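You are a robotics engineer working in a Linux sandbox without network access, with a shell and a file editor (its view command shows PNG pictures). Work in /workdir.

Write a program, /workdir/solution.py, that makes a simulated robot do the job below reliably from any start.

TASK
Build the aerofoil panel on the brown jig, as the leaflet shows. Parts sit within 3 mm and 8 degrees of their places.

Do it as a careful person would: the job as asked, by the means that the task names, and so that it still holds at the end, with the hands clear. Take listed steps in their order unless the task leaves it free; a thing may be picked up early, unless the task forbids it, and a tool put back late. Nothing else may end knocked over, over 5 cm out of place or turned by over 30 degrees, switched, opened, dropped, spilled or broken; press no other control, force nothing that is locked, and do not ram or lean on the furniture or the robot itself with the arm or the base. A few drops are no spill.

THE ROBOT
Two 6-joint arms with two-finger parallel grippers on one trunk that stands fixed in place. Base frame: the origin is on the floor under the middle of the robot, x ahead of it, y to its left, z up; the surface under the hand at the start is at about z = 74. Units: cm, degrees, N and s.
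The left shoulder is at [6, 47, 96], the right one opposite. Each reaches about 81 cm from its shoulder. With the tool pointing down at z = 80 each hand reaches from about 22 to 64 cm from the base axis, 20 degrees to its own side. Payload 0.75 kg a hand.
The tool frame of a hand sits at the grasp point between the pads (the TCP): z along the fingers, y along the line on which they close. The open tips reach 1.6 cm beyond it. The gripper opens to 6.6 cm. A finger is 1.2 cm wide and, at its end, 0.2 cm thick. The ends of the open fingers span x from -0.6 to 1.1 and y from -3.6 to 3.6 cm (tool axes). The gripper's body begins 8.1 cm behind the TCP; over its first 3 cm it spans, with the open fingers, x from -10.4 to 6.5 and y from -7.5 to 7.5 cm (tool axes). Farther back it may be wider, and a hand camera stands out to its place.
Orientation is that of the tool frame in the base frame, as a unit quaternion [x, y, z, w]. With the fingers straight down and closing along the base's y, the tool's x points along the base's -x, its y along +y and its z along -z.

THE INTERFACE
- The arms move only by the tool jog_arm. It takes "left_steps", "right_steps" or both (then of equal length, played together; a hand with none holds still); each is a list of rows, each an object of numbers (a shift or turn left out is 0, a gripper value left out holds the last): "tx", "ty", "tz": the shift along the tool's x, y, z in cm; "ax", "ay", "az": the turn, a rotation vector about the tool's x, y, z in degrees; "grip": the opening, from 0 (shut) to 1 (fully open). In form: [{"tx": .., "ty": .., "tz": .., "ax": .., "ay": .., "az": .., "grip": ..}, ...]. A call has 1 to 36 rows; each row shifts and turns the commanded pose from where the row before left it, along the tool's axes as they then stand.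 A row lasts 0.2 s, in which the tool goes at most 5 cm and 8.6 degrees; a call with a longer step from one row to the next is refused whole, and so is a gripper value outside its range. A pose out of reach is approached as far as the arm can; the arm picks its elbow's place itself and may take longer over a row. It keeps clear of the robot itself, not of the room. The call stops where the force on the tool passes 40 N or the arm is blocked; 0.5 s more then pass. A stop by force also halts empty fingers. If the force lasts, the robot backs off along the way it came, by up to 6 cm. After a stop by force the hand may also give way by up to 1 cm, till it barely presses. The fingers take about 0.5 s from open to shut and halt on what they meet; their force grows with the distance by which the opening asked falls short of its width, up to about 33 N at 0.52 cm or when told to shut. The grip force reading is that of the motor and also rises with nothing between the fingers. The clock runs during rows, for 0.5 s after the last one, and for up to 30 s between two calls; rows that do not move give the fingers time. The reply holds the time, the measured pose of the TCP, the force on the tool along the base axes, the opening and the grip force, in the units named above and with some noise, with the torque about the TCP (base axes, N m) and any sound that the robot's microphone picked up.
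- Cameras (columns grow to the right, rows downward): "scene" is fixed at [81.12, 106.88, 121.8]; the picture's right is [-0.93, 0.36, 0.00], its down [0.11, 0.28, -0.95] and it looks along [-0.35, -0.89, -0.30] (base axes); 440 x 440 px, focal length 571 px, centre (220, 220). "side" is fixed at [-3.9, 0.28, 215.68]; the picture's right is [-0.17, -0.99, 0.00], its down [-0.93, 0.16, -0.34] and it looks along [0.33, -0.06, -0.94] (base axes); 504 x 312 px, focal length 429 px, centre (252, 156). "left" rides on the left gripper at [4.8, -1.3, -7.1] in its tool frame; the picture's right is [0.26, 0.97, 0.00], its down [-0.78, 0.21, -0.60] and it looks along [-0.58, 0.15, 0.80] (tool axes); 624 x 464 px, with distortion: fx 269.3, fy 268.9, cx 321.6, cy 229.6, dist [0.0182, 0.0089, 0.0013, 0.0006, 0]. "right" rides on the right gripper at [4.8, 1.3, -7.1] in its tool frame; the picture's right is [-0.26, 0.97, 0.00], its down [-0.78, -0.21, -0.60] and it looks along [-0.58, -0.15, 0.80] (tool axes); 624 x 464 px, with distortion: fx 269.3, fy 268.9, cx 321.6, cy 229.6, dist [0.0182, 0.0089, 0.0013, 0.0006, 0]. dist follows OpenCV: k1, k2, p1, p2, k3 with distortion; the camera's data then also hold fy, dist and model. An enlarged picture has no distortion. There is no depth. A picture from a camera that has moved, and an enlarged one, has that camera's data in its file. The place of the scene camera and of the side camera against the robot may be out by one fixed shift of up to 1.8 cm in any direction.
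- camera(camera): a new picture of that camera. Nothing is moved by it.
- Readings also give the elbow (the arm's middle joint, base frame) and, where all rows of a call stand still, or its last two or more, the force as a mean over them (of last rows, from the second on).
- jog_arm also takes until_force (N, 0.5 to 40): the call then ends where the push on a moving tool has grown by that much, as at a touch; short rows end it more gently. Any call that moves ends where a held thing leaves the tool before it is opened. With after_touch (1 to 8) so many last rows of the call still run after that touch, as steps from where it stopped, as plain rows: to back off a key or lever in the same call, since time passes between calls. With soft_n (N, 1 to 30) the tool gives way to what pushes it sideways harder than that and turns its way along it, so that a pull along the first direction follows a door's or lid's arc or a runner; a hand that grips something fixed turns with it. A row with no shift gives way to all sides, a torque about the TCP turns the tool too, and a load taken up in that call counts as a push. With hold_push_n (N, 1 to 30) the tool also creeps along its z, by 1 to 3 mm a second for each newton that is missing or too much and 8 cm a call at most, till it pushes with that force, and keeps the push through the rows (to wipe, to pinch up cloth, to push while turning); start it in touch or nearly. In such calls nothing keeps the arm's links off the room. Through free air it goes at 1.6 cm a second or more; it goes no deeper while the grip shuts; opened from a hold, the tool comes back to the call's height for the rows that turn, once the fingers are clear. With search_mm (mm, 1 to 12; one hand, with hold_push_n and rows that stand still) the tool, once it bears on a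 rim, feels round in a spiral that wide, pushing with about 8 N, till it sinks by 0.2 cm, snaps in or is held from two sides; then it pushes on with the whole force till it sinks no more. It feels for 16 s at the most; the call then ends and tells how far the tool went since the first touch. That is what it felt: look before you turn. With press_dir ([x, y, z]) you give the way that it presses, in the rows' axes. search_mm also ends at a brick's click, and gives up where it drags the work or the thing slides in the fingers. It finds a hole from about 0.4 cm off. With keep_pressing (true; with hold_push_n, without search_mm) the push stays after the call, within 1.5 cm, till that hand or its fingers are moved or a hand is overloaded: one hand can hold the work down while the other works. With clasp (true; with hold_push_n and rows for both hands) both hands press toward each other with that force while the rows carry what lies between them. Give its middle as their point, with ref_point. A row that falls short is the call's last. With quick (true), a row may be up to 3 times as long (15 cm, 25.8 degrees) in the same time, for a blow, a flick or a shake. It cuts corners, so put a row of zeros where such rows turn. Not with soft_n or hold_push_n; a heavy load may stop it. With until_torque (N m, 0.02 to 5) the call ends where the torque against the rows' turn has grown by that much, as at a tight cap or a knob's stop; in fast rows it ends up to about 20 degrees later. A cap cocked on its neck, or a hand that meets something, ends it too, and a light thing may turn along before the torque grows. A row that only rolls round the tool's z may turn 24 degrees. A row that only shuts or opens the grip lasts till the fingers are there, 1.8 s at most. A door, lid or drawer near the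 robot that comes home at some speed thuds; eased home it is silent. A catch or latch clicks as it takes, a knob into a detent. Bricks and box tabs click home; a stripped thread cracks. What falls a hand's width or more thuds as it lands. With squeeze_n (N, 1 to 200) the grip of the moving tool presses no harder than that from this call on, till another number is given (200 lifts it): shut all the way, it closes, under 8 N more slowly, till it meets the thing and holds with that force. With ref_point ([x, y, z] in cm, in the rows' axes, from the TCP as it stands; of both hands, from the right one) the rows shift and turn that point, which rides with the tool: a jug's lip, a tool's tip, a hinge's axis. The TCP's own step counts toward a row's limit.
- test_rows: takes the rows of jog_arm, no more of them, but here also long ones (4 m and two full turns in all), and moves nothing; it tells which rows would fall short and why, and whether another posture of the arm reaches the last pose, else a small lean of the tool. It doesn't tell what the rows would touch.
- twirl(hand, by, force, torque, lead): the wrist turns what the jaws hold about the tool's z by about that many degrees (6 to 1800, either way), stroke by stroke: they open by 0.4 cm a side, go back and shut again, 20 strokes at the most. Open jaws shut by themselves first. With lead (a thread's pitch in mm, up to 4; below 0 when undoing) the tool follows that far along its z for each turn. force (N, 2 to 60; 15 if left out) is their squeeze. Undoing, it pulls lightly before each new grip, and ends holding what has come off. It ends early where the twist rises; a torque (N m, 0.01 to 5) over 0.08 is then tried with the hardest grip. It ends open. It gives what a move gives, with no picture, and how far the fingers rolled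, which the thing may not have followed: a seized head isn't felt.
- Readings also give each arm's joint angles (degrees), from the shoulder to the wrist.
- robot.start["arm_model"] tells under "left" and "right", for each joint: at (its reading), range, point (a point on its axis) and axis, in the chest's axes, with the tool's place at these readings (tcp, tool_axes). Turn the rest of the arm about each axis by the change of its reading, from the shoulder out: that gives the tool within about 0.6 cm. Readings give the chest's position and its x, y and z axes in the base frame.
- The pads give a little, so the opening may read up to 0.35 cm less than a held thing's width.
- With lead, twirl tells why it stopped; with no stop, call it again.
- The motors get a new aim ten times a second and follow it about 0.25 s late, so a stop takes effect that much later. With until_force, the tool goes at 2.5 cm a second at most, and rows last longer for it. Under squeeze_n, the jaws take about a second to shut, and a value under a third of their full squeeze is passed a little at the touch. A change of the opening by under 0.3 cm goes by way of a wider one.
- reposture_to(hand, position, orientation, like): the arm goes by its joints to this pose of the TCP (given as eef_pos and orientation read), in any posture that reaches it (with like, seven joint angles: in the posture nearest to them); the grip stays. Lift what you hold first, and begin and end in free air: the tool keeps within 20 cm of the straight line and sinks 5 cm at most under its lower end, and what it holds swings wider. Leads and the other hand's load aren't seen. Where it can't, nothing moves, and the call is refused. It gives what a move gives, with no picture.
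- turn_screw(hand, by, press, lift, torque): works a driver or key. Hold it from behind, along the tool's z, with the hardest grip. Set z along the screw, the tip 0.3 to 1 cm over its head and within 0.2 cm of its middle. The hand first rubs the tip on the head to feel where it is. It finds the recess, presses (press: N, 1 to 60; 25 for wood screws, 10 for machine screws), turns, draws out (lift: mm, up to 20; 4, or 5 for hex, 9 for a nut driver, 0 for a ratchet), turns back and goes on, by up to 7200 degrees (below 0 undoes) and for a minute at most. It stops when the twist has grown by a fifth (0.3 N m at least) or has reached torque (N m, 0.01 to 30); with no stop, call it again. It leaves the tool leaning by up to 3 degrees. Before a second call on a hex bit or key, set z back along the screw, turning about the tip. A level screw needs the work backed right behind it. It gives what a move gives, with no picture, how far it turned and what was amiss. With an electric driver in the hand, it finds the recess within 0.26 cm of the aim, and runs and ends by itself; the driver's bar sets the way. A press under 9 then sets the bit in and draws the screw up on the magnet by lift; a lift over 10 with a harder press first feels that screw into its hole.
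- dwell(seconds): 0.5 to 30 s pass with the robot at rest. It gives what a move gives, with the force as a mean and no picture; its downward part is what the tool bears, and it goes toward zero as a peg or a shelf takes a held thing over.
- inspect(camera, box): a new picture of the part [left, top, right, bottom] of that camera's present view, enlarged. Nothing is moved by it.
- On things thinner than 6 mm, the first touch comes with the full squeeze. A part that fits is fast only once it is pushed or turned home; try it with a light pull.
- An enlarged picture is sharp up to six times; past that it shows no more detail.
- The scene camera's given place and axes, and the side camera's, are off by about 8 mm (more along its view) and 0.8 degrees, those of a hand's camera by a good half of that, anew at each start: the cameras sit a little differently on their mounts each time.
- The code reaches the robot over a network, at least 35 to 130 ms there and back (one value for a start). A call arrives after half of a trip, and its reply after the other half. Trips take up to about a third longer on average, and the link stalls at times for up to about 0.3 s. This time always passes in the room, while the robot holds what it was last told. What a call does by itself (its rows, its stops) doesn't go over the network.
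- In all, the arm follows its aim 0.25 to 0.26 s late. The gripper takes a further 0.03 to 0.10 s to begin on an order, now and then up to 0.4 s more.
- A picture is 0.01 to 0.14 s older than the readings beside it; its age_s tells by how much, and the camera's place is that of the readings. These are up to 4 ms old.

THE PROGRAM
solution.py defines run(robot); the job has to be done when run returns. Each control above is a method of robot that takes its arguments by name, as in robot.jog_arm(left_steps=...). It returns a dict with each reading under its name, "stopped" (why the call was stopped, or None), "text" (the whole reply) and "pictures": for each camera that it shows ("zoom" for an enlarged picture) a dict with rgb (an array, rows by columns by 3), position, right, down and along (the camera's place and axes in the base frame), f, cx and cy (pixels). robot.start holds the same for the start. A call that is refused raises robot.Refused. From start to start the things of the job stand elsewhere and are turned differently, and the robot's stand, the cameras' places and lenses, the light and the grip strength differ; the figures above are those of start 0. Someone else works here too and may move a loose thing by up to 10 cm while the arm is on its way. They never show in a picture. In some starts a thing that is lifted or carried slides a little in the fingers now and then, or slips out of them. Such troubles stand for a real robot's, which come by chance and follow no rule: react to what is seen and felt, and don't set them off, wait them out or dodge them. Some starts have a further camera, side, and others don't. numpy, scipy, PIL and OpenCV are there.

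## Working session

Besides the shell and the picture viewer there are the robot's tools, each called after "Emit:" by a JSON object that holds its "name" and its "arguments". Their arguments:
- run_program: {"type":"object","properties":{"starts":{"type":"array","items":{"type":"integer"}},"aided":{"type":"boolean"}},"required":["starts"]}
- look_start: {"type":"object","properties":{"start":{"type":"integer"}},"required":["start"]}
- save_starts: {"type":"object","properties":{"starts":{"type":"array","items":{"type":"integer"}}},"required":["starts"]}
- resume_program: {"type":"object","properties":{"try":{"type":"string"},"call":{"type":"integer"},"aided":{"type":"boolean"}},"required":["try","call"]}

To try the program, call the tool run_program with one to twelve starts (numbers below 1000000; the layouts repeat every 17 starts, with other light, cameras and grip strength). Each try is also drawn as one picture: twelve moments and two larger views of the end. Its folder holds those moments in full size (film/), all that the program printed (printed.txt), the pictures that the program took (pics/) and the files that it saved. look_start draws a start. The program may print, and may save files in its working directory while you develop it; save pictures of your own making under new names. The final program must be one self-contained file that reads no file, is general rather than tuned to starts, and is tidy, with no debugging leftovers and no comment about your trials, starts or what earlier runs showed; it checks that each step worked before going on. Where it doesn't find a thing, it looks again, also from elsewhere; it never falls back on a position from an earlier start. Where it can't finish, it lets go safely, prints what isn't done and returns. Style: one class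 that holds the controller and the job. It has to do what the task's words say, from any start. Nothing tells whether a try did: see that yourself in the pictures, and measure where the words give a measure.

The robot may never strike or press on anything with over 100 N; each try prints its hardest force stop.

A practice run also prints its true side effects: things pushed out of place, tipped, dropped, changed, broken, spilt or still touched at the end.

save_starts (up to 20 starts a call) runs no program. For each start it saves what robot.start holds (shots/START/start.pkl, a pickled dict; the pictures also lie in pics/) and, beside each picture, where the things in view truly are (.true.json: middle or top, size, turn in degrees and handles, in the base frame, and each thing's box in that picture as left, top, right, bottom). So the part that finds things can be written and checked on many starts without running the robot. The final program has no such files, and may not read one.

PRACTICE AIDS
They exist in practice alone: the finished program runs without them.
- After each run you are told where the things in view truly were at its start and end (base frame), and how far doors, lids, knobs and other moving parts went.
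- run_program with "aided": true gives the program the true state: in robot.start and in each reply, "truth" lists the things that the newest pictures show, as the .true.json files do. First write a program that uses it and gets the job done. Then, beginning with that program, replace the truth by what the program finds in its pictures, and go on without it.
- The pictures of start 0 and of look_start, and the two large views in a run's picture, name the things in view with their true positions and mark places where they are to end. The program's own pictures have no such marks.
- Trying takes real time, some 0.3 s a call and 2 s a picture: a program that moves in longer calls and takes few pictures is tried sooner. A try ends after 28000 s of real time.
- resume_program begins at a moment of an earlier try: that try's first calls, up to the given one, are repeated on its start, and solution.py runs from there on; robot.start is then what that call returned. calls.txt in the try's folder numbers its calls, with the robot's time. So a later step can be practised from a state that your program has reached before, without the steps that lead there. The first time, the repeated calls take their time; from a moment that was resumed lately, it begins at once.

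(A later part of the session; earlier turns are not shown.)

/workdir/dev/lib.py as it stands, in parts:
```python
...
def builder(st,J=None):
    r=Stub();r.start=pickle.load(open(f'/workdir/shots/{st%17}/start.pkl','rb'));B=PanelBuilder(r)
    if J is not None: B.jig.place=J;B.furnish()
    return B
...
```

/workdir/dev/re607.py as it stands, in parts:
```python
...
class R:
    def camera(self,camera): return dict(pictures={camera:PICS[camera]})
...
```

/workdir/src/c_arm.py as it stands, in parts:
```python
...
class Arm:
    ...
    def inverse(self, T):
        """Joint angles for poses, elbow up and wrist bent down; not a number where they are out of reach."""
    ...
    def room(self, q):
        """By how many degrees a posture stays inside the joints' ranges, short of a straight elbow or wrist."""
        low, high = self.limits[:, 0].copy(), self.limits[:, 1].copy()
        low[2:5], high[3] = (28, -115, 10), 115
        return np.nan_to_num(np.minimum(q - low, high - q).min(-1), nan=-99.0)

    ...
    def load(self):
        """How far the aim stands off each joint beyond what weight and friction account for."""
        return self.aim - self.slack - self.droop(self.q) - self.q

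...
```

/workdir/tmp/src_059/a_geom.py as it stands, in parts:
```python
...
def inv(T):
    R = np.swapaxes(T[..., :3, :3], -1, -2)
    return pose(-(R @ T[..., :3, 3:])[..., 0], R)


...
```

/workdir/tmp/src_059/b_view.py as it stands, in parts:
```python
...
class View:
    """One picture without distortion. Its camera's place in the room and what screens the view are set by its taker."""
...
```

View /workdir/tmp/m.png

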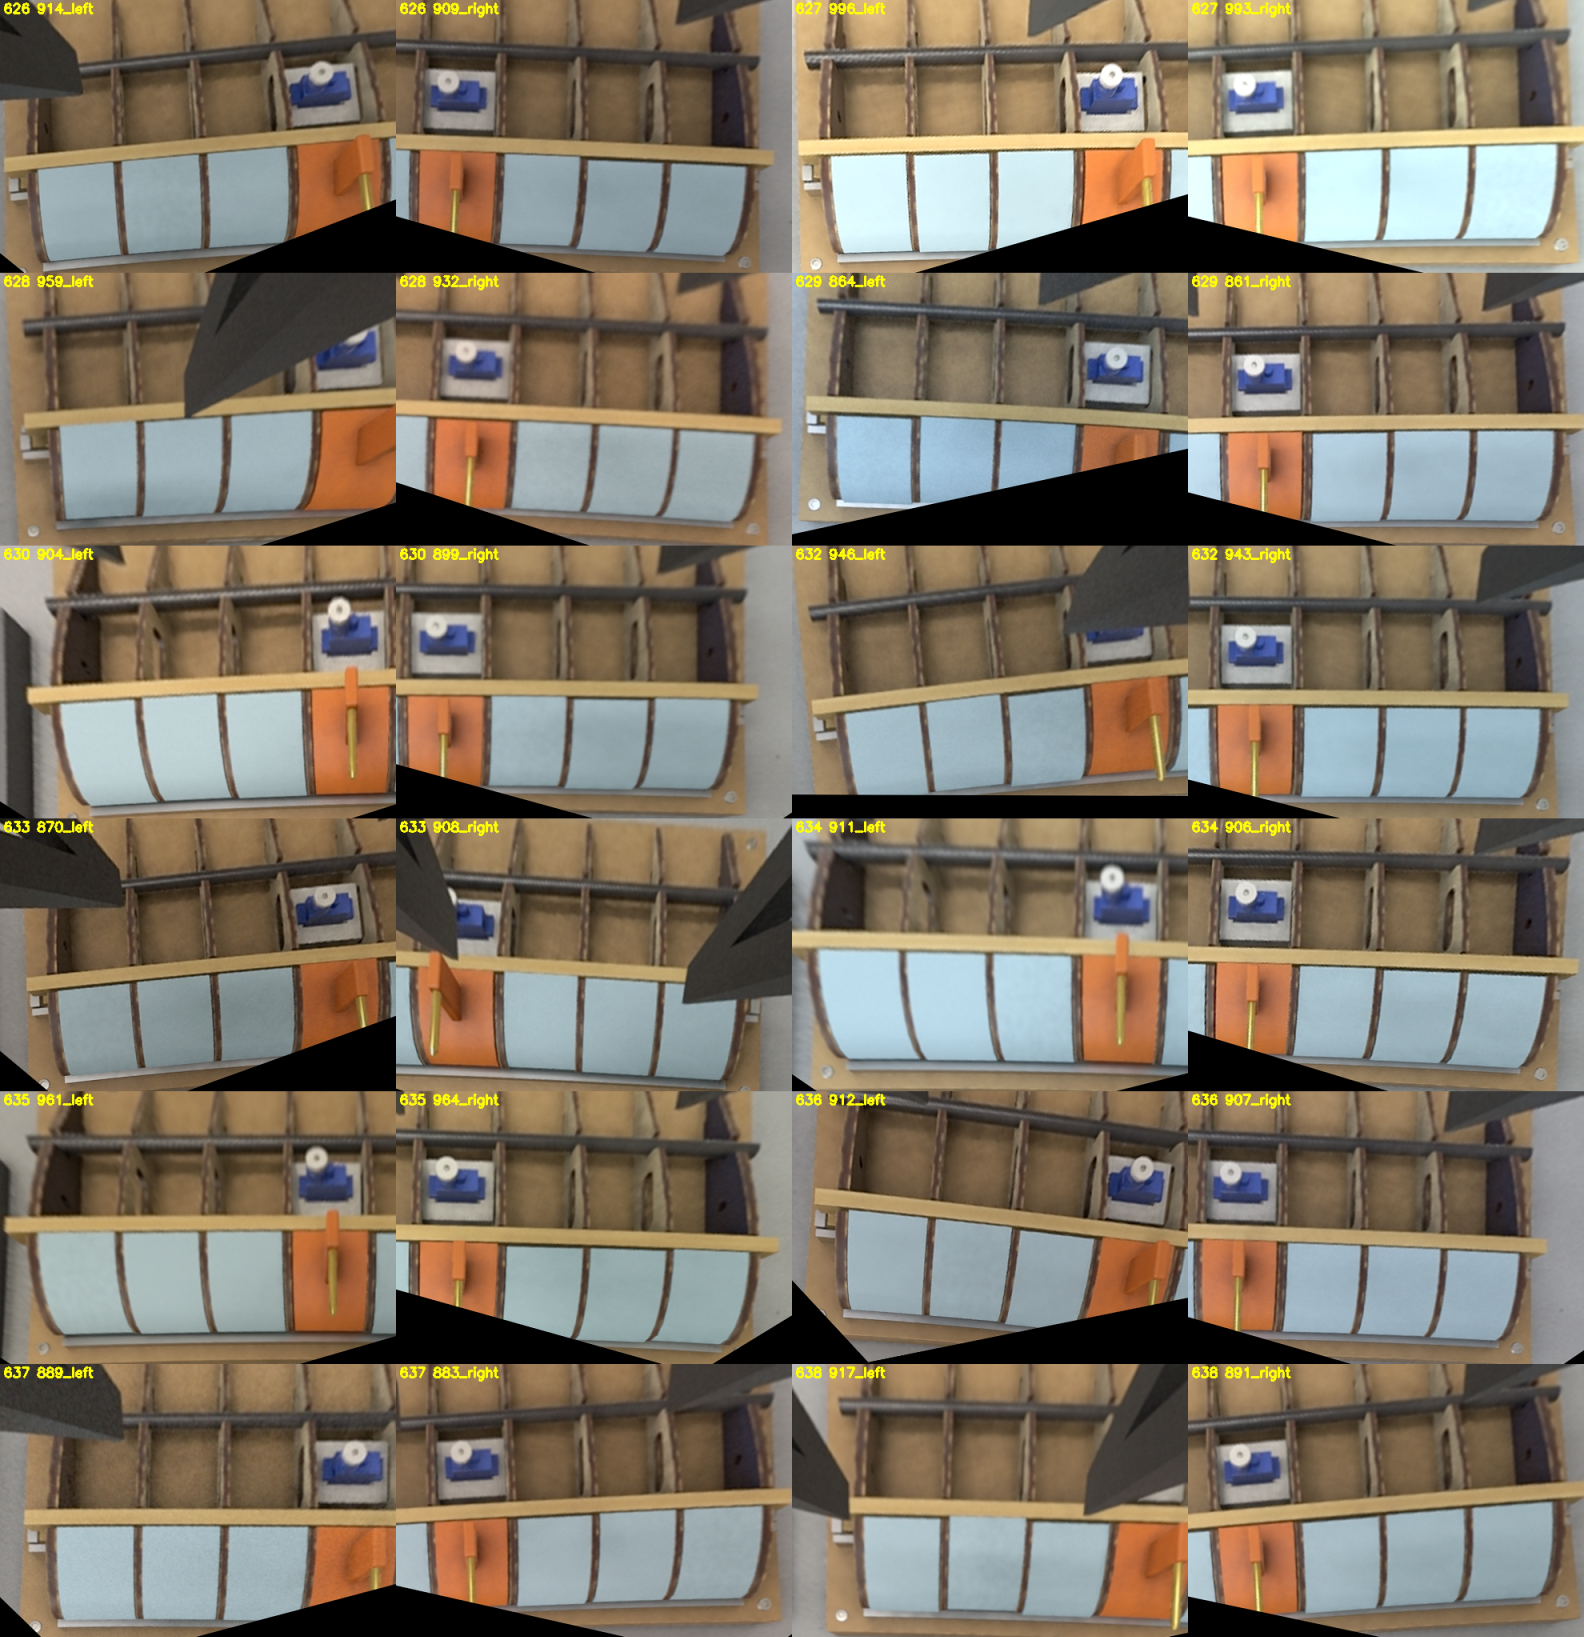

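```bash
cd /workdir; python - <<'P'
import glob,re,os
n=0
for d in sorted(glob.glob('runs/0[2-6]*_start*')):
    f=d+'/trace.txt' if os.path.exists(d+'/trace.txt') else d+'/printed.txt'
    if not os.path.exists(f): continue
    t=open(f).read()
    if 'DROP row' in t or 'resume' in d: continue
    n+=1
    m=re.findall(r'the ([a-z ]+) is no longer in the fingers',t)
    if m: print(d,m,open(d+'/printed.txt').read().strip().split('\n')[-1][-60:])
print(n)
P
du -sh runs; df -h /workdir | tail -1
```

```text
202
19G	runs
/dev/vda        252G   22G   61G  26% /
```

```bash
cd /workdir; ./mk.sh z_run.py; wc -l solution.py; awk 'length>120' solution.py | wc -l; grep -n "open(\|pickle\|import \|truth\|aided\|TODO\|debug\|start 0\|trial" solution.py; python -m pyflakes solution.py 2>&1 | head; head -30 solution.py; tail -8 solution.py; diff <(cat tmp/solution_059.py) solution.py; cp solution.py tmp/solution_064.py; cp -r src tmp/src_064
```

```text
2355 solution.py
0
2:from collections import namedtuple
3:from functools import lru_cache
5:import cv2
6:import numpy as np
7:from scipy.sparse.csgraph import dijkstra
8:from scipy.spatial import ConvexHull
9:from scipy.spatial.transform import Rotation
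python3.13: No module named pyflakes
"""Builds the aerofoil panel on its jig with two soft arms that are steered by their hand cameras."""
from collections import namedtuple
from functools import lru_cache

import cv2
import numpy as np
from scipy.sparse.csgraph import dijkstra
from scipy.spatial import ConvexHull
from scipy.spatial.transform import Rotation


# ---------------------------------------------------------------- poses (4 x 4 matrices, cm and degrees)

def pose(p=(0, 0, 0), R=None):
    p, R = np.asarray(p, float), np.eye(3) if R is None else np.asarray(R)
    T = np.zeros(np.broadcast_shapes(p.shape[:-1], R.shape[:-2]) + (4, 4))
    T[..., :3, :3], T[..., :3, 3], T[..., 3, 3] = R, p, 1
    return T


def shift(x=0.0, y=0.0, z=0.0):
    return pose(np.stack(np.broadcast_arrays(x, y, z), -1))


def spin(axis, degrees):
    i, j = {"x": (1, 2), "y": (2, 0), "z": (0, 1)}[axis]
    c, s = np.cos(np.radians(degrees)), np.sin(np.radians(degrees))
    T = np.tile(np.eye(4), np.shape(c) + (1, 1))
    T[..., i, i], T[..., i, j], T[..., j, i], T[..., j, j] = c, -s, s, c
    return T
            print(failure)
        self.leave()
        missing = [f"{seat.name} (part {k + 1})" for k, seat in enumerate(self.steps) if not self.filled(seat)]
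        print("Not done: " + ", ".join(missing) if missing else "The panel is built.")


def run(robot):
    PanelBuilder(robot).build()
489c489
<         self.misses = 0                 # how often the held part did not go in by this grasp
---
>         self.misses = 0                 # how often a move has failed with the present hold
826c826
<              jaws(1.19, 1.65, across, leans=leans) + jaws(2.3, 1.85, leans=leans, cost=1.5)
---
>              jaws(1.19, 1.65, across, leans=leans) + jaws(2.3, 1.96, leans=leans, cost=1.5)
2027,2028c2027
<         if not thing.kind.long:
<             self.park(helper)
---
>         self.park(helper)
2050d2048
<         arm.misses += 1
2053,2054c2051,2052
<     def point_at(self, spot, but=None):
<         """Brings the shut fingers of a hand to just above a spot on the jig. Gives the arm and its pose at the spot."""
---
>     def pointer(self, spot, but=None):
>         """The best arm, and its pose, to have the shut fingers on a spot, if any can get there."""
2058c2056,2063
<         if not np.isfinite(costs.min()):
---
>         if np.isfinite(costs.min()):
>             return self.arms[costs.argmin() // len(tools)], tools[costs.argmin() % len(tools)]
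>         return None, None
> 
>     def point_at(self, spot, but=None):
>         """Brings the shut fingers of a hand to just above a spot on the jig. Gives the arm and its pose at the spot."""
>         arm, tool = self.pointer(spot, but)
>         if arm is None:
2060d2064
<         arm, tool = self.arms[costs.argmin() // len(tools)], tools[costs.argmin() % len(tools)]
2082c2086
<             if distance > 0.13:
---
>             if distance > 0.13 and self.pointer(carry(there, spot) - 1.2 * way)[0]:
2239c2243
<         """Takes the hands up from whatever they are at, and puts aside a part whose hold can't be made out."""
---
>         """Takes the hands up from whatever they are at; puts aside a part whose hold is unclear or keeps failing."""
2244a2249
>                     arm.misses += 1
2246a2252
>                         hopeless = arm.misses > 4
2248,2249c2254,2256
<                         if arm.held:
<                             self.set_aside(arm)
---
>                         hopeless = True
>                     if hopeless and arm.held:
>                         self.set_aside(arm)
```

Emit:
{"name": "run_program", "arguments": {"starts": [700,701,702,703,704,705,706,707,708,709,710,711]}}

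```text
start 700: the program ran to its end; ended at 1289 s after 866 calls; force stops 0; side effects: none; picture: runs/064_start700/film.png
truly, at the start (base frame, cm): plywood rib middle [53.0, 34.1, 76.3], turned -90.0 degrees; plywood rib middle [53.0, 31.5, 76.3], turned -90.0 degrees; end rib middle [53.0, 28.9, 76.3], turned -90.0 degrees; plywood rib middle [53.0, 26.3, 76.3], turned -90.0 degrees; plywood rib middle [53.0, 23.7, 76.3], turned -90.0 degrees; plywood rib middle [53.0, 21.1, 76.3], turned -90.0 degrees; end rib middle [53.0, 18.5, 76.3], turned -90.0 degrees; plywood rib middle [53.0, 15.9, 76.3], turned -90.0 degrees; spruce spar middle [34.1, -8.0, 75.6], turned -90.0 degrees; spruce spar middle [40.1, -8.0, 75.6], turned -90.0 degrees; carbon tube middle [37.2, -8.0, 75.6], turned -90.0 degrees; foam nose block middle [37.8, -54.3, 75.3], turned -110.0 degrees; foam nose block middle [65.3, -48.1, 75.3], turned 8.0 degrees; foam nose block middle [71.2, -41.3, 75.3], turned 74.0 degrees; foam nose block middle [38.9, -32.4, 75.3], turned -36.0 degrees; foam nose block middle [50.8, -31.0, 75.3], turned 15.0 degrees
truly, at the end (base frame, cm): plywood rib middle [54.5, -14.9, 76.5], turned -90.0 degrees; plywood rib middle [54.5, -10.3, 76.5], turned -90.0 degrees; end rib middle [54.5, 8.2, 76.5], turned -90.0 degrees; plywood rib middle [54.5, 3.5, 76.5], turned -90.0 degrees; plywood rib middle [54.5, -5.7, 76.5], turned -90.0 degrees; plywood rib middle [54.5, -1.1, 76.5], turned -90.0 degrees; end rib middle [54.5, -24.2, 76.5], turned -90.0 degrees; plywood rib middle [54.5, -19.5, 76.5], turned -90.0 degrees; spruce spar middle [51.0, -8.0, 76.2], turned -90.0 degrees; spruce spar middle [51.1, -8.1, 78.0], turned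 -90.0 degrees; carbon tube middle [57.2, -7.9, 77.1], turned 90.0 degrees; foam nose block middle [48.3, -3.3, 77.1], turned -90.0 degrees; foam nose block middle [48.2, 5.8, 77.1], turned -91.0 degrees; foam nose block middle [48.2, 1.3, 77.1], turned -90.0 degrees; foam nose block middle [48.3, -12.7, 77.1], turned -90.0 degrees; foam nose block middle [48.3, -21.8, 77.1], turned -90.0 degrees
The panel is built.

start 701: the program ran to its end; ended at 1205 s after 808 calls; force stops 0; side effects: none; picture: runs/064_start701/film.png
truly, at the start (base frame, cm): plywood rib middle [48.0, 29.1, 76.3], turned -90.0 degrees; plywood rib middle [48.0, 26.5, 76.3], turned -90.0 degrees; end rib middle [48.0, 23.9, 76.3], turned -90.0 degrees; plywood rib middle [48.0, 21.3, 76.3], turned -90.0 degrees; plywood rib middle [48.0, 18.7, 76.3], turned -90.0 degrees; plywood rib middle [48.0, 16.1, 76.3], turned -90.0 degrees; end rib middle [48.0, 13.5, 76.3], turned -90.0 degrees; plywood rib middle [48.0, 10.9, 76.3], turned -90.0 degrees; spruce spar middle [26.6, -12.8, 74.4], turned -90.0 degrees; spruce spar middle [35.1, -13.0, 75.6], turned -90.0 degrees; carbon tube middle [32.2, -13.0, 75.6], turned -90.0 degrees; foam nose block middle [38.3, -37.6, 75.3], turned -64.0 degrees; foam nose block middle [47.6, -39.5, 75.3], turned -142.0 degrees; foam nose block middle [53.9, -49.3, 75.3], turned -145.0 degrees; foam nose block middle [61.5, -35.7, 75.3], turned 69.0 degrees; foam nose block middle [67.4, -49.1, 75.3], turned -56.0 degrees
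truly, at the end (base frame, cm): plywood rib middle [49.5, -10.7, 76.5], turned -90.0 degrees; plywood rib middle [49.5, -15.3, 76.5], turned -90.0 degrees; end rib middle [49.5, 3.2, 76.5], turned -90.0 degrees; plywood rib middle [49.5, -1.5, 76.5], turned -90.0 degrees; plywood rib middle [49.5, -6.1, 76.5], turned -90.0 degrees; plywood rib middle [49.5, -19.9, 76.5], turned -90.0 degrees; end rib middle [49.5, -29.2, 76.5], turned -90.0 degrees; plywood rib middle [49.5, -24.5, 76.5], turned -90.0 degrees; spruce spar middle [46.0, -13.0, 76.2], turned 90.0 degrees; spruce spar middle [46.0, -12.9, 78.0], turned -90.0 degrees; carbon tube middle [52.2, -13.0, 77.1], turned -90.0 degrees; foam nose block middle [43.3, 0.8, 77.1], turned -90.0 degrees; foam nose block middle [43.2, -22.2, 77.1], turned -90.0 degrees; foam nose block middle [43.3, -26.9, 77.1], turned -90.0 degrees; foam nose block middle [43.3, -8.3, 77.1], turned -90.0 degrees; foam nose block middle [43.2, -3.7, 77.1], turned -90.0 degrees
The panel is built.

start 702: the program ran to its end; ended at 1218 s after 819 calls; force stops 0; side effects: none; picture: runs/064_start702/film.png
truly, at the start (base frame, cm): plywood rib middle [48.0, 34.1, 76.3], turned -90.0 degrees; plywood rib middle [48.0, 31.5, 76.3], turned -90.0 degrees; end rib middle [48.0, 28.9, 76.3], turned -90.0 degrees; plywood rib middle [48.0, 26.3, 76.3], turned -90.0 degrees; plywood rib middle [48.0, 23.7, 76.3], turned -90.0 degrees; plywood rib middle [48.0, 21.1, 76.3], turned -90.0 degrees; end rib middle [48.0, 18.5, 76.3], turned -90.0 degrees; plywood rib middle [48.0, 15.9, 76.3], turned -90.0 degrees; spruce spar middle [28.4, -8.0, 75.6], turned -94.0 degrees; spruce spar middle [37.6, -7.8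, 74.4], turned -89.0 degrees; carbon tube middle [32.2, -8.0, 75.6], turned -90.0 degrees; foam nose block middle [45.7, -55.2, 75.3], turned 90.0 degrees; foam nose block middle [68.0, -40.4, 75.3], turned -135.0 degrees; foam nose block middle [61.7, -52.9, 75.3], turned 105.0 degrees; foam nose block middle [57.1, -41.9, 75.3], turned 7.0 degrees; foam nose block middle [34.3, -57.7, 75.3], turned -83.0 degrees
truly, at the end (base frame, cm): plywood rib middle [49.5, -14.9, 76.5], turned -90.0 degrees; plywood rib middle [49.5, -10.3, 76.5], turned -90.0 degrees; end rib middle [49.5, 8.2, 76.5], turned -90.0 degrees; plywood rib middle [49.5, 3.5, 76.5], turned -90.0 degrees; plywood rib middle [49.5, -1.1, 76.5], turned -90.0 degrees; plywood rib middle [49.5, -5.7, 76.5], turned -90.0 degrees; end rib middle [49.5, -24.2, 76.5], turned -90.0 degrees; plywood rib middle [49.5, -19.5, 76.5], turned -90.0 degrees; spruce spar middle [46.0, -8.0, 76.2], turned 90.0 degrees; spruce spar middle [46.1, -8.0, 78.0], turned 90.0 degrees; carbon tube middle [52.2, -7.9, 77.1], turned 90.0 degrees; foam nose block middle [43.3, -3.3, 77.1], turned -90.0 degrees; foam nose block middle [43.4, 1.3, 77.1], turned -90.0 degrees; foam nose block middle [43.3, -12.6, 77.1], turned -90.0 degrees; foam nose block middle [43.3, -21.8, 77.1], turned -90.0 degrees; foam nose block middle [43.3, 5.9, 77.1], turned -90.0 degrees
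The panel is built.

start 703: the program ran to its end; ended at 1260 s after 867 calls; force stops 0; side effects: none; picture: runs/064_start703/film.png
truly, at the start (base frame, cm): plywood rib middle [48.0, 34.1, 76.3], turned -90.0 degrees; plywood rib middle [48.0, 31.5, 76.3], turned -90.0 degrees; end rib middle [48.0, 28.9, 76.3], turned -90.0 degrees; plywood rib middle [48.0, 26.3, 76.3], turned -90.0 degrees; plywood rib middle [48.0, 23.7, 76.3], turned -90.0 degrees; plywood rib middle [48.0, 21.1, 76.3], turned -90.0 degrees; end rib middle [48.0, 18.5, 76.3], turned -90.0 degrees; plywood rib middle [48.0, 15.9, 76.3], turned -90.0 degrees; spruce spar middle [29.1, -8.0, 75.6], turned -90.0 degrees; spruce spar middle [37.9, -8.6, 74.4], turned -91.0 degrees; carbon tube middle [32.2, -8.0, 75.6], turned -90.0 degrees; foam nose block middle [33.8, -30.3, 75.3], turned 108.0 degrees; foam nose block middle [48.2, -34.0, 75.3], turned 1.0 degrees; foam nose block middle [40.7, -33.4, 75.3], turned 91.0 degrees; foam nose block middle [41.9, -40.3, 75.3], turned 7.0 degrees; foam nose block middle [58.6, -39.2, 75.3], turned 179.0 degrees
truly, at the end (base frame, cm): plywood rib middle [49.5, -14.9, 76.5], turned -90.0 degrees; plywood rib middle [49.5, -10.3, 76.5], turned -90.0 degrees; end rib middle [49.5, 8.2, 76.5], turned -90.0 degrees; plywood rib middle [49.5, 3.5, 76.5], turned -90.0 degrees; plywood rib middle [49.5, -1.1, 76.5], turned -90.0 degrees; plywood rib middle [49.5, -5.7, 76.5], turned -90.0 degrees; end rib middle [49.5, -24.2, 76.5], turned -90.0 degrees; plywood rib middle [49.5, -19.5, 76.5], turned -90.0 degrees; spruce spar middle [46.0, -7.9, 76.2], turned 90.0 degrees; spruce spar middle [46.0, -7.9, 78.0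], turned -90.0 degrees; carbon tube middle [52.2, -8.0, 77.1], turned 90.0 degrees; foam nose block middle [43.3, -17.3, 77.1], turned -90.0 degrees; foam nose block middle [43.3, -12.7, 77.1], turned -90.0 degrees; foam nose block middle [43.2, -21.8, 77.1], turned -90.0 degrees; foam nose block middle [43.3, -3.3, 77.1], turned -90.0 degrees; foam nose block middle [43.2, 1.3, 77.1], turned -90.0 degrees
the foam block is not where it was
The panel is built.

start 704: the program ran to its end; ended at 1458 s after 943 calls; force stops 1, the hardest at 40 N; side effects: none; picture: runs/064_start704/film.png
truly, at the start (base frame, cm): plywood rib middle [53.0, 29.1, 76.3], turned -90.0 degrees; plywood rib middle [53.0, 26.5, 76.3], turned -90.0 degrees; end rib middle [53.0, 23.9, 76.3], turned -90.0 degrees; plywood rib middle [53.0, 21.3, 76.3], turned -90.0 degrees; plywood rib middle [53.0, 18.7, 76.3], turned -90.0 degrees; plywood rib middle [53.0, 16.1, 76.3], turned -90.0 degrees; end rib middle [53.0, 13.5, 76.3], turned -90.0 degrees; plywood rib middle [53.0, 10.9, 76.3], turned -90.0 degrees; spruce spar middle [34.1, -13.0, 75.6], turned -90.0 degrees; spruce spar middle [40.1, -13.0, 75.6], turned -90.0 degrees; carbon tube middle [37.2, -13.0, 75.6], turned -90.0 degrees; foam nose block middle [32.7, -40.3, 75.3], turned -73.0 degrees; foam nose block middle [43.1, -40.3, 75.3], turned -13.0 degrees; foam nose block middle [56.3, -39.5, 75.3], turned 68.0 degrees; foam nose block middle [45.5, -51.7, 75.3], turned 119.0 degrees; foam nose block middle [42.5, -61.4, 75.3], turned -57.0 degrees
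truly, at the end (base frame, cm): plywood rib middle [54.5, -10.7, 76.5], turned -90.0 degrees; plywood rib middle [54.5, -6.1, 76.5], turned -90.0 degrees; end rib middle [54.5, 3.2, 76.5], turned -90.0 degrees; plywood rib middle [54.5, -1.5, 76.5], turned -90.0 degrees; plywood rib middle [54.5, -19.9, 76.5], turned -90.0 degrees; plywood rib middle [54.5, -15.3, 76.5], turned -90.0 degrees; end rib middle [54.5, -29.2, 76.5], turned -90.0 degrees; plywood rib middle [54.5, -24.5, 76.5], turned -90.0 degrees; spruce spar middle [51.0, -13.0, 76.2], turned 90.0 degrees; spruce spar middle [51.1, -13.0, 78.0], turned -90.0 degrees; carbon tube middle [57.2, -13.0, 77.1], turned 90.0 degrees; foam nose block middle [48.3, -3.7, 77.1], turned -90.0 degrees; foam nose block middle [48.3, -8.3, 77.1], turned -90.0 degrees; foam nose block middle [48.3, -26.9, 77.1], turned -90.0 degrees; foam nose block middle [48.3, -17.7, 77.1], turned -90.0 degrees; foam nose block middle [48.3, 0.8, 77.1], turned -90.0 degrees
the right arm did not finish a move: stopped in row 2 (right hand): the force on the tool passed its limit at 40 N (the readings are from after the stop); the commanded pose is now the measured one
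a pose is out of the right arm's reach
a pose is out of the right arm's reach
the fingers did not close on a part
the foam block is not where it was
The panel is built.

start 705: the program ran to its end; ended at 1313 s after 851 calls; force stops 0; side effects: none; picture: runs/064_start705/film.png
truly, at the start (base frame, cm): plywood rib middle [53.0, 29.1, 76.3], turned -90.0 degrees; plywood rib middle [53.0, 26.5, 76.3], turned -90.0 degrees; end rib middle [53.0, 23.9, 76.3], turned -90.0 degrees; plywood rib middle [53.0, 21.3, 76.3], turned -90.0 degrees; plywood rib middle [53.0, 18.7, 76.3], turned -90.0 degrees; plywood rib middle [53.0, 16.1, 76.3], turned -90.0 degrees; end rib middle [53.0, 13.5, 76.3], turned -90.0 degrees; plywood rib middle [53.0, 10.9, 76.3], turned -90.0 degrees; spruce spar middle [34.1, -13.0, 75.6], turned -90.0 degrees; spruce spar middle [40.1, -13.0, 75.6], turned -90.0 degrees; carbon tube middle [37.2, -13.0, 75.6], turned -90.0 degrees; foam nose block middle [34.1, -57.5, 75.3], turned 168.0 degrees; foam nose block middle [38.8, -36.0, 75.3], turned -19.0 degrees; foam nose block middle [74.7, -43.2, 75.3], turned 81.0 degrees; foam nose block middle [60.0, -49.8, 75.3], turned 81.0 degrees; foam nose block middle [70.9, -50.5, 75.3], turned -143.0 degrees
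truly, at the end (base frame, cm): plywood rib middle [54.5, -15.3, 76.5], turned -90.0 degrees; plywood rib middle [54.5, -10.7, 76.5], turned -90.0 degrees; end rib middle [54.5, 3.2, 76.5], turned -90.0 degrees; plywood rib middle [54.5, -6.1, 76.5], turned -90.0 degrees; plywood rib middle [54.5, -1.5, 76.5], turned -90.0 degrees; plywood rib middle [54.5, -19.9, 76.5], turned -90.0 degrees; end rib middle [54.5, -29.2, 76.5], turned -90.0 degrees; plywood rib middle [54.5, -24.5, 76.5], turned -90.0 degrees; spruce spar middle [51.0, -12.9, 76.2], turned 90.0 degrees; spruce spar middle [51.1, -13.0, 78.0], turned -90.0 degrees; carbon tube middle [57.2, -13.0, 77.1], turned 90.0 degrees; foam nose block middle [48.2, -26.8, 77.1], turned -90.0 degrees; foam nose block middle [48.2, -22.2, 77.1], turned -90.0 degrees; foam nose block middle [48.3, 0.8, 77.1], turned -90.0 degrees; foam nose block middle [48.3, -8.4, 77.1], turned -90.0 degrees; foam nose block middle [48.3, -3.8, 77.1], turned -90.0 degrees
The panel is built.

start 706: the program ran to its end; ended at 1271 s after 846 calls; force stops 0; side effects: none; picture: runs/064_start706/film.png
truly, at the start (base frame, cm): plywood rib middle [48.0, 29.1, 76.3], turned -90.0 degrees; plywood rib middle [48.0, 26.5, 76.3], turned -90.0 degrees; end rib middle [48.0, 23.9, 76.3], turned -90.0 degrees; plywood rib middle [48.0, 21.3, 76.3], turned -90.0 degrees; plywood rib middle [48.0, 18.7, 76.3], turned -90.0 degrees; plywood rib middle [48.0, 16.1, 76.3], turned -90.0 degrees; end rib middle [48.0, 13.5, 76.3], turned -90.0 degrees; plywood rib middle [48.0, 10.9, 76.3], turned -90.0 degrees; spruce spar middle [29.1, -13.0, 75.6], turned -90.0 degrees; spruce spar middle [35.1, -13.0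, 75.6], turned -90.0 degrees; carbon tube middle [32.2, -13.0, 75.6], turned -90.0 degrees; foam nose block middle [36.4, -49.6, 75.3], turned -125.0 degrees; foam nose block middle [60.8, -58.5, 75.3], turned -176.0 degrees; foam nose block middle [38.0, -56.5, 75.3], turned 81.0 degrees; foam nose block middle [48.7, -46.0, 75.3], turned -155.0 degrees; foam nose block middle [48.1, -54.4, 75.3], turned 103.0 degrees
truly, at the end (base frame, cm): plywood rib middle [49.5, -15.3, 76.5], turned -90.0 degrees; plywood rib middle [49.5, -10.7, 76.5], turned -90.0 degrees; end rib middle [49.5, 3.2, 76.5], turned -90.0 degrees; plywood rib middle [49.5, -1.5, 76.5], turned -90.0 degrees; plywood rib middle [49.5, -6.1, 76.5], turned -90.0 degrees; plywood rib middle [49.5, -19.9, 76.5], turned -90.0 degrees; end rib middle [49.5, -29.2, 76.5], turned -90.0 degrees; plywood rib middle [49.5, -24.5, 76.5], turned -90.0 degrees; spruce spar middle [46.0, -12.9, 76.2], turned -90.0 degrees; spruce spar middle [46.0, -12.8, 78.0], turned -90.0 degrees; carbon tube middle [52.2, -13.1, 77.1], turned -90.0 degrees; foam nose block middle [43.3, -3.9, 77.1], turned -90.0 degrees; foam nose block middle [43.3, -26.9, 77.1], turned -90.0 degrees; foam nose block middle [43.2, 0.8, 77.1], turned -90.0 degrees; foam nose block middle [43.3, -17.7, 77.1], turned -90.0 degrees; foam nose block middle [43.3, -8.4, 77.1], turned -90.0 degrees
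the foam block is not where it was
The panel is built.

start 707: the program ran to its end; ended at 1360 s after 920 calls; force stops 0; side effects: none; picture: runs/064_start707/film.png
truly, at the start (base frame, cm): plywood rib middle [48.0, 34.1, 76.3], turned -90.0 degrees; plywood rib middle [48.0, 31.5, 76.3], turned -90.0 degrees; end rib middle [48.0, 28.9, 76.3], turned -90.0 degrees; plywood rib middle [48.0, 26.3, 76.3], turned -90.0 degrees; plywood rib middle [48.0, 23.7, 76.3], turned -90.0 degrees; plywood rib middle [48.0, 21.1, 76.3], turned -90.0 degrees; end rib middle [48.0, 18.5, 76.3], turned -90.0 degrees; plywood rib middle [48.0, 15.9, 76.3], turned -90.0 degrees; spruce spar middle [28.0, -8.1, 75.2], turned -96.0 degrees; spruce spar middle [35.1, -8.0, 75.6], turned -90.0 degrees; carbon tube middle [32.2, -8.0, 75.6], turned -90.0 degrees; foam nose block middle [38.3, -58.1, 75.3], turned -9.0 degrees; foam nose block middle [61.8, -47.4, 75.3], turned 93.0 degrees; foam nose block middle [46.4, -48.7, 75.3], turned -149.0 degrees; foam nose block middle [37.6, -38.2, 75.3], turned 34.0 degrees; foam nose block middle [48.2, -32.7, 75.3], turned 7.0 degrees
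truly, at the end (base frame, cm): plywood rib middle [49.5, -19.5, 76.5], turned -90.0 degrees; plywood rib middle [49.5, -14.9, 76.5], turned -90.0 degrees; end rib middle [49.5, 8.2, 76.5], turned -90.0 degrees; plywood rib middle [49.5, -10.3, 76.5], turned -90.0 degrees; plywood rib middle [49.5, 3.5, 76.5], turned -90.0 degrees; plywood rib middle [49.5, -1.1, 76.5], turned -90.0 degrees; end rib middle [49.5, -24.2, 76.5], turned -90.0 degrees; plywood rib middle [49.5, -5.7, 76.5], turned -90.0 degrees; spruce spar middle [46.0, -7.9, 76.2], turned -90.0 degrees; spruce spar middle [46.0, -8.0, 78.0], turned -90.0 degrees; carbon tube middle [52.2, -8.0, 77.1], turned 90.0 degrees; foam nose block middle [43.2, 1.3, 77.1], turned -90.0 degrees; foam nose block middle [43.3, -17.3, 77.1], turned -90.0 degrees; foam nose block middle [43.3, 5.9, 77.1], turned -90.0 degrees; foam nose block middle [43.3, -12.7, 77.1], turned -90.0 degrees; foam nose block middle [43.2, -21.8, 77.1], turned -90.0 degrees
the fingers did not close on a part
the foam block is not where it was
The panel is built.

start 708: the program ran to its end; ended at 1318 s after 881 calls; force stops 0; side effects: none; picture: runs/064_start708/film.png
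truly, at the start (base frame, cm): plywood rib middle [48.0, 34.1, 76.3], turned -90.0 degrees; plywood rib middle [48.0, 31.5, 76.3], turned -90.0 degrees; end rib middle [48.0, 28.9, 76.3], turned -90.0 degrees; plywood rib middle [48.0, 26.3, 76.3], turned -90.0 degrees; plywood rib middle [48.0, 23.7, 76.3], turned -90.0 degrees; plywood rib middle [48.0, 21.1, 76.3], turned -90.0 degrees; end rib middle [48.0, 18.5, 76.3], turned -90.0 degrees; plywood rib middle [48.0, 15.9, 76.3], turned -90.0 degrees; spruce spar middle [25.5, -11.4, 74.4], turned -90.0 degrees; spruce spar middle [35.1, -8.0, 75.6], turned -90.0 degrees; carbon tube middle [32.2, -8.0, 75.6], turned -90.0 degrees; foam nose block middle [38.6, -53.0, 75.3], turned 3.0 degrees; foam nose block middle [69.1, -39.3, 75.3], turned 17.0 degrees; foam nose block middle [50.4, -52.1, 75.3], turned -120.0 degrees; foam nose block middle [44.1, -33.7, 75.3], turned 31.0 degrees; foam nose block middle [52.7, -34.9, 75.3], turned -104.0 degrees
truly, at the end (base frame, cm): plywood rib middle [49.5, -19.5, 76.5], turned -90.0 degrees; plywood rib middle [49.5, -14.9, 76.5], turned -90.0 degrees; end rib middle [49.5, 8.2, 76.5], turned -90.0 degrees; plywood rib middle [49.5, -10.3, 76.5], turned -90.0 degrees; plywood rib middle [49.5, 3.5, 76.5], turned -90.0 degrees; plywood rib middle [49.5, -1.1, 76.5], turned -90.0 degrees; end rib middle [49.5, -24.2, 76.5], turned -90.0 degrees; plywood rib middle [49.5, -5.7, 76.5], turned -90.0 degrees; spruce spar middle [46.1, -7.8, 78.0], turned 90.0 degrees; spruce spar middle [46.0, -8.0, 76.2], turned -90.0 degrees; carbon tube middle [52.2, -7.9, 77.1], turned 90.0 degrees; foam nose block middle [43.2, 1.3, 77.1], turned -90.0 degrees; foam nose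 block middle [43.3, 5.8, 77.1], turned -90.0 degrees; foam nose block middle [43.3, -17.2, 77.1], turned -90.0 degrees; foam nose block middle [43.3, -21.8, 77.1], turned -90.0 degrees; foam nose block middle [43.3, -12.6, 77.1], turned -90.0 degrees
The panel is built.

start 709: the program ran to its end; ended at 1394 s after 900 calls; force stops 0; side effects: none; picture: runs/064_start709/film.png
truly, at the start (base frame, cm): plywood rib middle [48.0, 34.1, 76.3], turned -90.0 degrees; plywood rib middle [48.0, 31.5, 76.3], turned -90.0 degrees; end rib middle [48.0, 28.9, 76.3], turned -90.0 degrees; plywood rib middle [48.0, 26.3, 76.3], turned -90.0 degrees; plywood rib middle [48.0, 23.7, 76.3], turned -90.0 degrees; plywood rib middle [48.0, 21.1, 76.3], turned -90.0 degrees; end rib middle [48.0, 18.5, 76.3], turned -90.0 degrees; plywood rib middle [48.0, 15.9, 76.3], turned -90.0 degrees; spruce spar middle [29.1, -8.0, 75.6], turned -90.0 degrees; spruce spar middle [36.6, -4.5, 75.2], turned -96.0 degrees; carbon tube middle [32.2, -8.0, 75.6], turned -90.0 degrees; foam nose block middle [48.4, -37.5, 75.3], turned 100.0 degrees; foam nose block middle [54.5, -47.7, 75.3], turned -70.0 degrees; foam nose block middle [43.0, -49.9, 75.3], turned -137.0 degrees; foam nose block middle [28.3, -41.5, 75.3], turned -1.0 degrees; foam nose block middle [59.1, -35.6, 75.3], turned 87.0 degrees
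truly, at the end (base frame, cm): plywood rib middle [49.5, -19.5, 76.5], turned -90.0 degrees; plywood rib middle [49.5, -14.9, 76.5], turned -90.0 degrees; end rib middle [49.5, 8.2, 76.5], turned -90.0 degrees; plywood rib middle [49.5, -10.3, 76.5], turned -90.0 degrees; plywood rib middle [49.5, 3.5, 76.5], turned -90.0 degrees; plywood rib middle [49.5, -1.1, 76.5], turned -90.0 degrees; end rib middle [49.5, -24.2, 76.5], turned -90.0 degrees; plywood rib middle [49.5, -5.7, 76.5], turned -90.0 degrees; spruce spar middle [46.0, -7.9, 76.2], turned 90.0 degrees; spruce spar middle [46.1, -7.9, 78.0], turned -90.0 degrees; carbon tube middle [52.2, -7.9, 77.1], turned 90.0 degrees; foam nose block middle [43.3, -17.3, 77.1], turned -90.0 degrees; foam nose block middle [43.2, -21.8, 77.1], turned -90.0 degrees; foam nose block middle [43.3, -12.7, 77.1], turned -90.0 degrees; foam nose block middle [43.4, 1.2, 77.1], turned -90.0 degrees; foam nose block middle [43.3, 5.8, 77.1], turned -90.0 degrees
The panel is built.

start 710: the program ran to its end; ended at 1235 s after 869 calls; force stops 0; side effects: none; picture: runs/064_start710/film.png
truly, at the start (base frame, cm): plywood rib middle [48.0, 34.1, 76.3], turned -90.0 degrees; plywood rib middle [48.0, 31.5, 76.3], turned -90.0 degrees; end rib middle [48.0, 28.9, 76.3], turned -90.0 degrees; plywood rib middle [48.0, 26.3, 76.3], turned -90.0 degrees; plywood rib middle [48.0, 23.7, 76.3], turned -90.0 degrees; plywood rib middle [48.0, 21.1, 76.3], turned -90.0 degrees; end rib middle [48.0, 18.5, 76.3], turned -90.0 degrees; plywood rib middle [48.0, 15.9, 76.3], turned -90.0 degrees; spruce spar middle [29.1, -8.0, 75.6], turned -90.0 degrees; spruce spar middle [36.4, -11.6, 75.6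], turned -90.0 degrees; carbon tube middle [32.2, -8.0, 75.6], turned -90.0 degrees; foam nose block middle [58.2, -48.7, 75.3], turned 22.0 degrees; foam nose block middle [46.5, -32.6, 75.3], turned 5.0 degrees; foam nose block middle [32.4, -51.1, 75.3], turned -29.0 degrees; foam nose block middle [40.4, -55.1, 75.3], turned -4.0 degrees; foam nose block middle [42.7, -39.5, 75.3], turned 0.0 degrees
truly, at the end (base frame, cm): plywood rib middle [49.5, -14.9, 76.5], turned -90.0 degrees; plywood rib middle [49.5, -10.3, 76.5], turned -90.0 degrees; end rib middle [49.5, 8.2, 76.5], turned -90.0 degrees; plywood rib middle [49.5, 3.5, 76.5], turned -90.0 degrees; plywood rib middle [49.5, -1.1, 76.5], turned -90.0 degrees; plywood rib middle [49.5, -5.7, 76.5], turned -90.0 degrees; end rib middle [49.5, -24.2, 76.5], turned -90.0 degrees; plywood rib middle [49.5, -19.5, 76.5], turned -90.0 degrees; spruce spar middle [46.1, -8.0, 78.0], turned 90.0 degrees; spruce spar middle [46.0, -8.0, 76.2], turned 90.0 degrees; carbon tube middle [52.2, -7.9, 77.1], turned 90.0 degrees; foam nose block middle [43.3, -3.3, 77.1], turned -90.0 degrees; foam nose block middle [43.2, -21.8, 77.1], turned -90.0 degrees; foam nose block middle [43.3, 1.3, 77.1], turned -90.0 degrees; foam nose block middle [43.2, 5.8, 77.1], turned -90.0 degrees; foam nose block middle [43.3, -12.7, 77.1], turned -90.0 degrees
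The panel is built.

start 711: the program ran to its end; ended at 1375 s after 893 calls; force stops 0; side effects: none; picture: runs/064_start711/film.png
truly, at the start (base frame, cm): plywood rib middle [53.0, 29.1, 76.3], turned -90.0 degrees; plywood rib middle [53.0, 26.5, 76.3], turned -90.0 degrees; end rib middle [53.0, 23.9, 76.3], turned -90.0 degrees; plywood rib middle [53.0, 21.3, 76.3], turned -90.0 degrees; plywood rib middle [53.0, 18.7, 76.3], turned -90.0 degrees; plywood rib middle [53.0, 16.1, 76.3], turned -90.0 degrees; end rib middle [53.0, 13.5, 76.3], turned -90.0 degrees; plywood rib middle [53.0, 10.9, 76.3], turned -90.0 degrees; spruce spar middle [34.1, -13.0, 75.6], turned -90.0 degrees; spruce spar middle [40.1, -13.0, 75.6], turned -90.0 degrees; carbon tube middle [37.2, -13.0, 75.6], turned -90.0 degrees; foam nose block middle [48.4, -61.4, 75.3], turned 30.0 degrees; foam nose block middle [57.7, -40.3, 75.3], turned 21.0 degrees; foam nose block middle [40.4, -59.4, 75.3], turned -64.0 degrees; foam nose block middle [61.4, -58.2, 75.3], turned -170.0 degrees; foam nose block middle [54.4, -48.5, 75.3], turned 146.0 degrees
truly, at the end (base frame, cm): plywood rib middle [54.5, -15.3, 76.5], turned -90.0 degrees; plywood rib middle [54.5, -10.7, 76.5], turned -90.0 degrees; end rib middle [54.5, 3.2, 76.5], turned -90.0 degrees; plywood rib middle [54.5, -6.1, 76.5], turned -90.0 degrees; plywood rib middle [54.5, -19.9, 76.5], turned -90.0 degrees; plywood rib middle [54.5, -1.5, 76.5], turned -90.0 degrees; end rib middle [54.5, -29.2, 76.5], turned -90.0 degrees; plywood rib middle [54.5, -24.5, 76.5], turned -90.0 degrees; spruce spar middle [51.0, -13.0, 76.2], turned 90.0 degrees; spruce spar middle [51.1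, -13.0, 78.0], turned -90.0 degrees; carbon tube middle [57.2, -13.0, 77.1], turned 90.0 degrees; foam nose block middle [48.3, -3.7, 77.1], turned -90.0 degrees; foam nose block middle [48.3, -26.8, 77.1], turned -90.0 degrees; foam nose block middle [48.1, 0.9, 77.1], turned -90.0 degrees; foam nose block middle [48.3, -17.5, 77.1], turned -90.0 degrees; foam nose block middle [48.3, -8.3, 77.1], turned -90.0 degrees
The panel is built.
```

```bash
cd /workdir; grep -v "jog_arm$\|camera$" runs/064_start704/calls.txt; ls runs/064_start704/film; python - <<'P'
import glob,json,os
fs=sorted(glob.glob('runs/064_start704/pics/*.json'),key=lambda f:int(os.path.basename(f).split('_')[0]))
print(len(fs))
L=[l.split() for l in open('runs/064_start704/calls.txt')]
cams=[l for l in L if l[-1]=='camera']
fs=[f for f in fs if not os.path.basename(f).startswith('000')]
print(len(cams),len(fs))
rep=[int(l[0]) for l in L if l[-1]=='reposture_to'];print(rep)
n=rep[-1]
for c,f in zip(cams,fs):
    if n-45<int(c[0])<n+25: print(c[:2],os.path.basename(f),json.load(open(f))['position'],json.load(open(f))['along'])
P
```

```text
1 1.9 s reposture_to
3 5.9 s reposture_to
270 454.7 s reposture_to
00_0s.png
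01_41s.png
02_101s.png
03_145s.png
04_216s.png
05_348s.png
06_481s.png
07_746s.png
08_873s.png
09_1024s.png
10_1264s.png
11_1458s.png
217
213 213
[1, 3, 270]
['228', '373.4'] 263_right.json [51.49, -18.42, 85.98] [0.5937, -0.1319, -0.7938]
['234', '381.7'] 269_right.json [51.49, -18.46, 85.08] [0.5916, -0.1371, -0.7944]
['239', '387.5'] 275_right.json [51.27, -18.58, 91.2] [0.5871, -0.1313, -0.7988]
['242', '400.5'] 278_left.json [39.75, 15.63, 92.34] [0.169, -0.1081, -0.9797]
['248', '407.3'] 285_left.json [42.39, 16.01, 91.57] [0.1609, -0.153, -0.975]
['251', '417.2'] 288_left.json [36.66, -2.29, 106.03] [0.8365, -0.0708, -0.5434]
['254', '426.9'] 291_right.json [29.85, -6.65, 102.89] [0.4751, -0.3011, -0.8268]
['263', '440.1'] 301_right.json [35.91, -7.21, 100.67] [0.4695, -0.294, -0.8326]
['267', '451.1'] 305_right.json [51.51, -13.86, 87.67] [0.584, -0.1297, -0.8014]
['269', '453.4'] 308_right.json [52.37, -13.68, 90.87] [0.579, -0.1064, -0.8083]
['271', '454.8'] 310_right.json [52.38, -13.68, 93.2] [0.6, -0.0906, -0.7948]
['272', '455.4'] 311_right.json [52.44, -13.63, 93.42] [0.6046, -0.0878, -0.7917]
['274', '461.5'] 313_right.json [40.04, -4.11, 105.72] [0.8783, 0.4081, -0.2491]
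['276', '467.2'] 315_left.json [45.19, 16.4, 96.66] [0.146, -0.9624, 0.229]
['286', '481.4'] 326_left.json [42.41, 11.65, 98.69] [0.1433, -0.9699, 0.1966]
['288', '486.9'] 328_left.json [49.16, 7.54, 92.82] [-0.4874, -0.4014, 0.7754]
['290', '494.8'] 330_right.json [39.93, -10.39, 103.76] [0.2555, 0.9398, 0.2266]
```

```bash
cd /workdir; sed -n '261,275p' runs/064_start704/calls.txt; python - <<'P'
from PIL import Image
d='runs/064_start704/pics/'
n=['288_left','291_right','301_right','305_right','308_right','310_right']
ims=[Image.open(d+x+'.png').convert('RGB') for x in n]
M=Image.new('RGB',(624*3,464*2))
for k,i in enumerate(ims): M.paste(i,(k%3*624,k//3*464))
M.resize((1560,773)).save('tmp/m.png')
P
```

```text
261 435.9 s jog_arm
262 440.1 s jog_arm
263 440.1 s camera
264 448.4 s jog_arm
265 449.9 s jog_arm
266 451.1 s jog_arm
267 451.1 s camera
268 453.3 s jog_arm
269 453.4 s camera
270 454.7 s reposture_to
271 454.8 s camera
272 455.4 s camera
273 461.5 s jog_arm
274 461.5 s camera
275 467.2 s jog_arm
```

View /workdir/tmp/m.png

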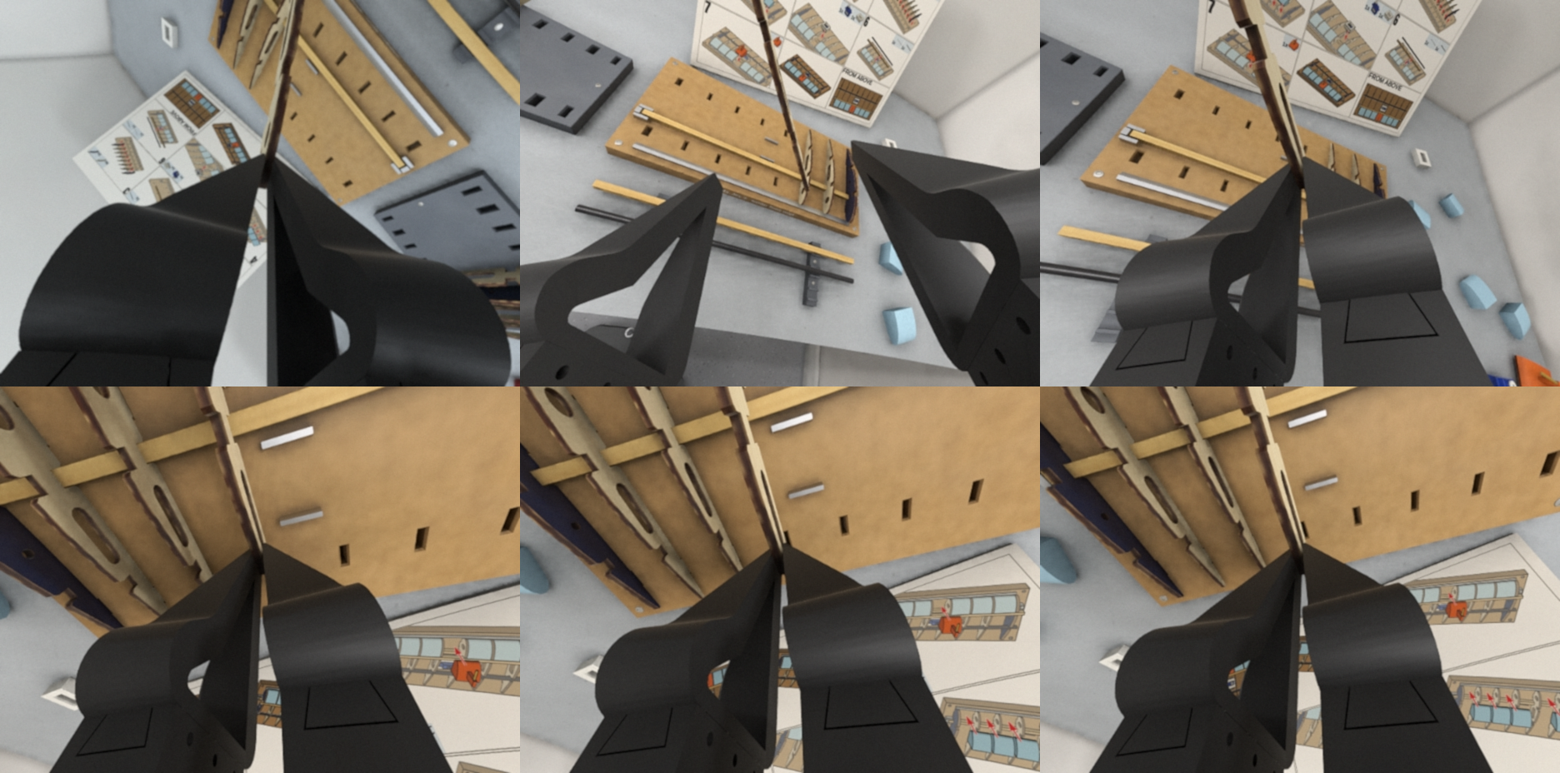

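```bash
cd /workdir/dev; cat > frc.py <<'P'
from lib import *
B=builder(704);r=B.right
for n in ('305_right','308_right'):
    pic=json.load(open(f'/workdir/runs/064_start704/pics/{n}.json'));pic['rgb']=np.zeros((464,624,3))
    T=View(pic).camera@inv(r.mount);print(n,T[:3,3],T[:3,2],r.inverse(T),r.room(r.inverse(T)))
print(r.upper,r.forearm,r.hand)
R=[]
for f in sorted(glob.glob('/workdir/runs/0[56]*/log.pkl')):
    for l in pickle.load(open(f,'rb'))['log']:
        R.append((l['q'][2],np.linalg.norm(l['force']),l['q'][4],l['strain'],l['adrift']))
R=np.array(R,float);print(len(R))
for a,b in zip((0,24,26,28,30,32,34,36,38,40,45,50,60),(24,26,28,30,32,34,36,38,40,45,50,60,200)):
    m=(R[:,0]>=a)&(R[:,0]<b)
    if m.any(): print(a,b,m.sum(),np.percentile(R[m,1],[50,90,99,100]))
P
python frc.py
```

```text
305_right [ 56.44 -14.89  80.66] [ 0.01  0.04 -1.  ] [31.96 62.78 34.48  1.51 80.97 32.58] 6.4804867581160295
308_right [ 57.26 -14.51  83.81] [ 0.01  0.07 -1.  ] [31.32 66.4  21.33  3.13 89.93 32.28] -6.667015229440487
[ 5.95  0.   30.  ] 30.004056392428 19.974218382705246
42080
0 24 2 [11.28 14.06 14.69 14.76]
24 26 4 [ 5.4  15.98 19.89 20.32]
26 28 11 [17.65 21.86 24.16 24.42]
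28 30 23 [21.79 23.92 26.31 26.96]
30 32 44 [21.08 24.3  26.67 26.89]
32 34 111 [20.47 23.41 25.65 28.15]
34 36 201 [19.21 23.9  27.21 27.68]
36 38 281 [17.36 23.43 26.77 28.18]
38 40 399 [16.48 22.66 25.36 28.15]
40 45 2184 [13.84 21.82 25.37 28.39]
45 50 4498 [12.02 21.06 24.84 29.49]
50 60 7615 [ 9.98 18.84 22.08 27.28]
60 200 26707 [ 7.44 14.05 18.24 31.69]
```

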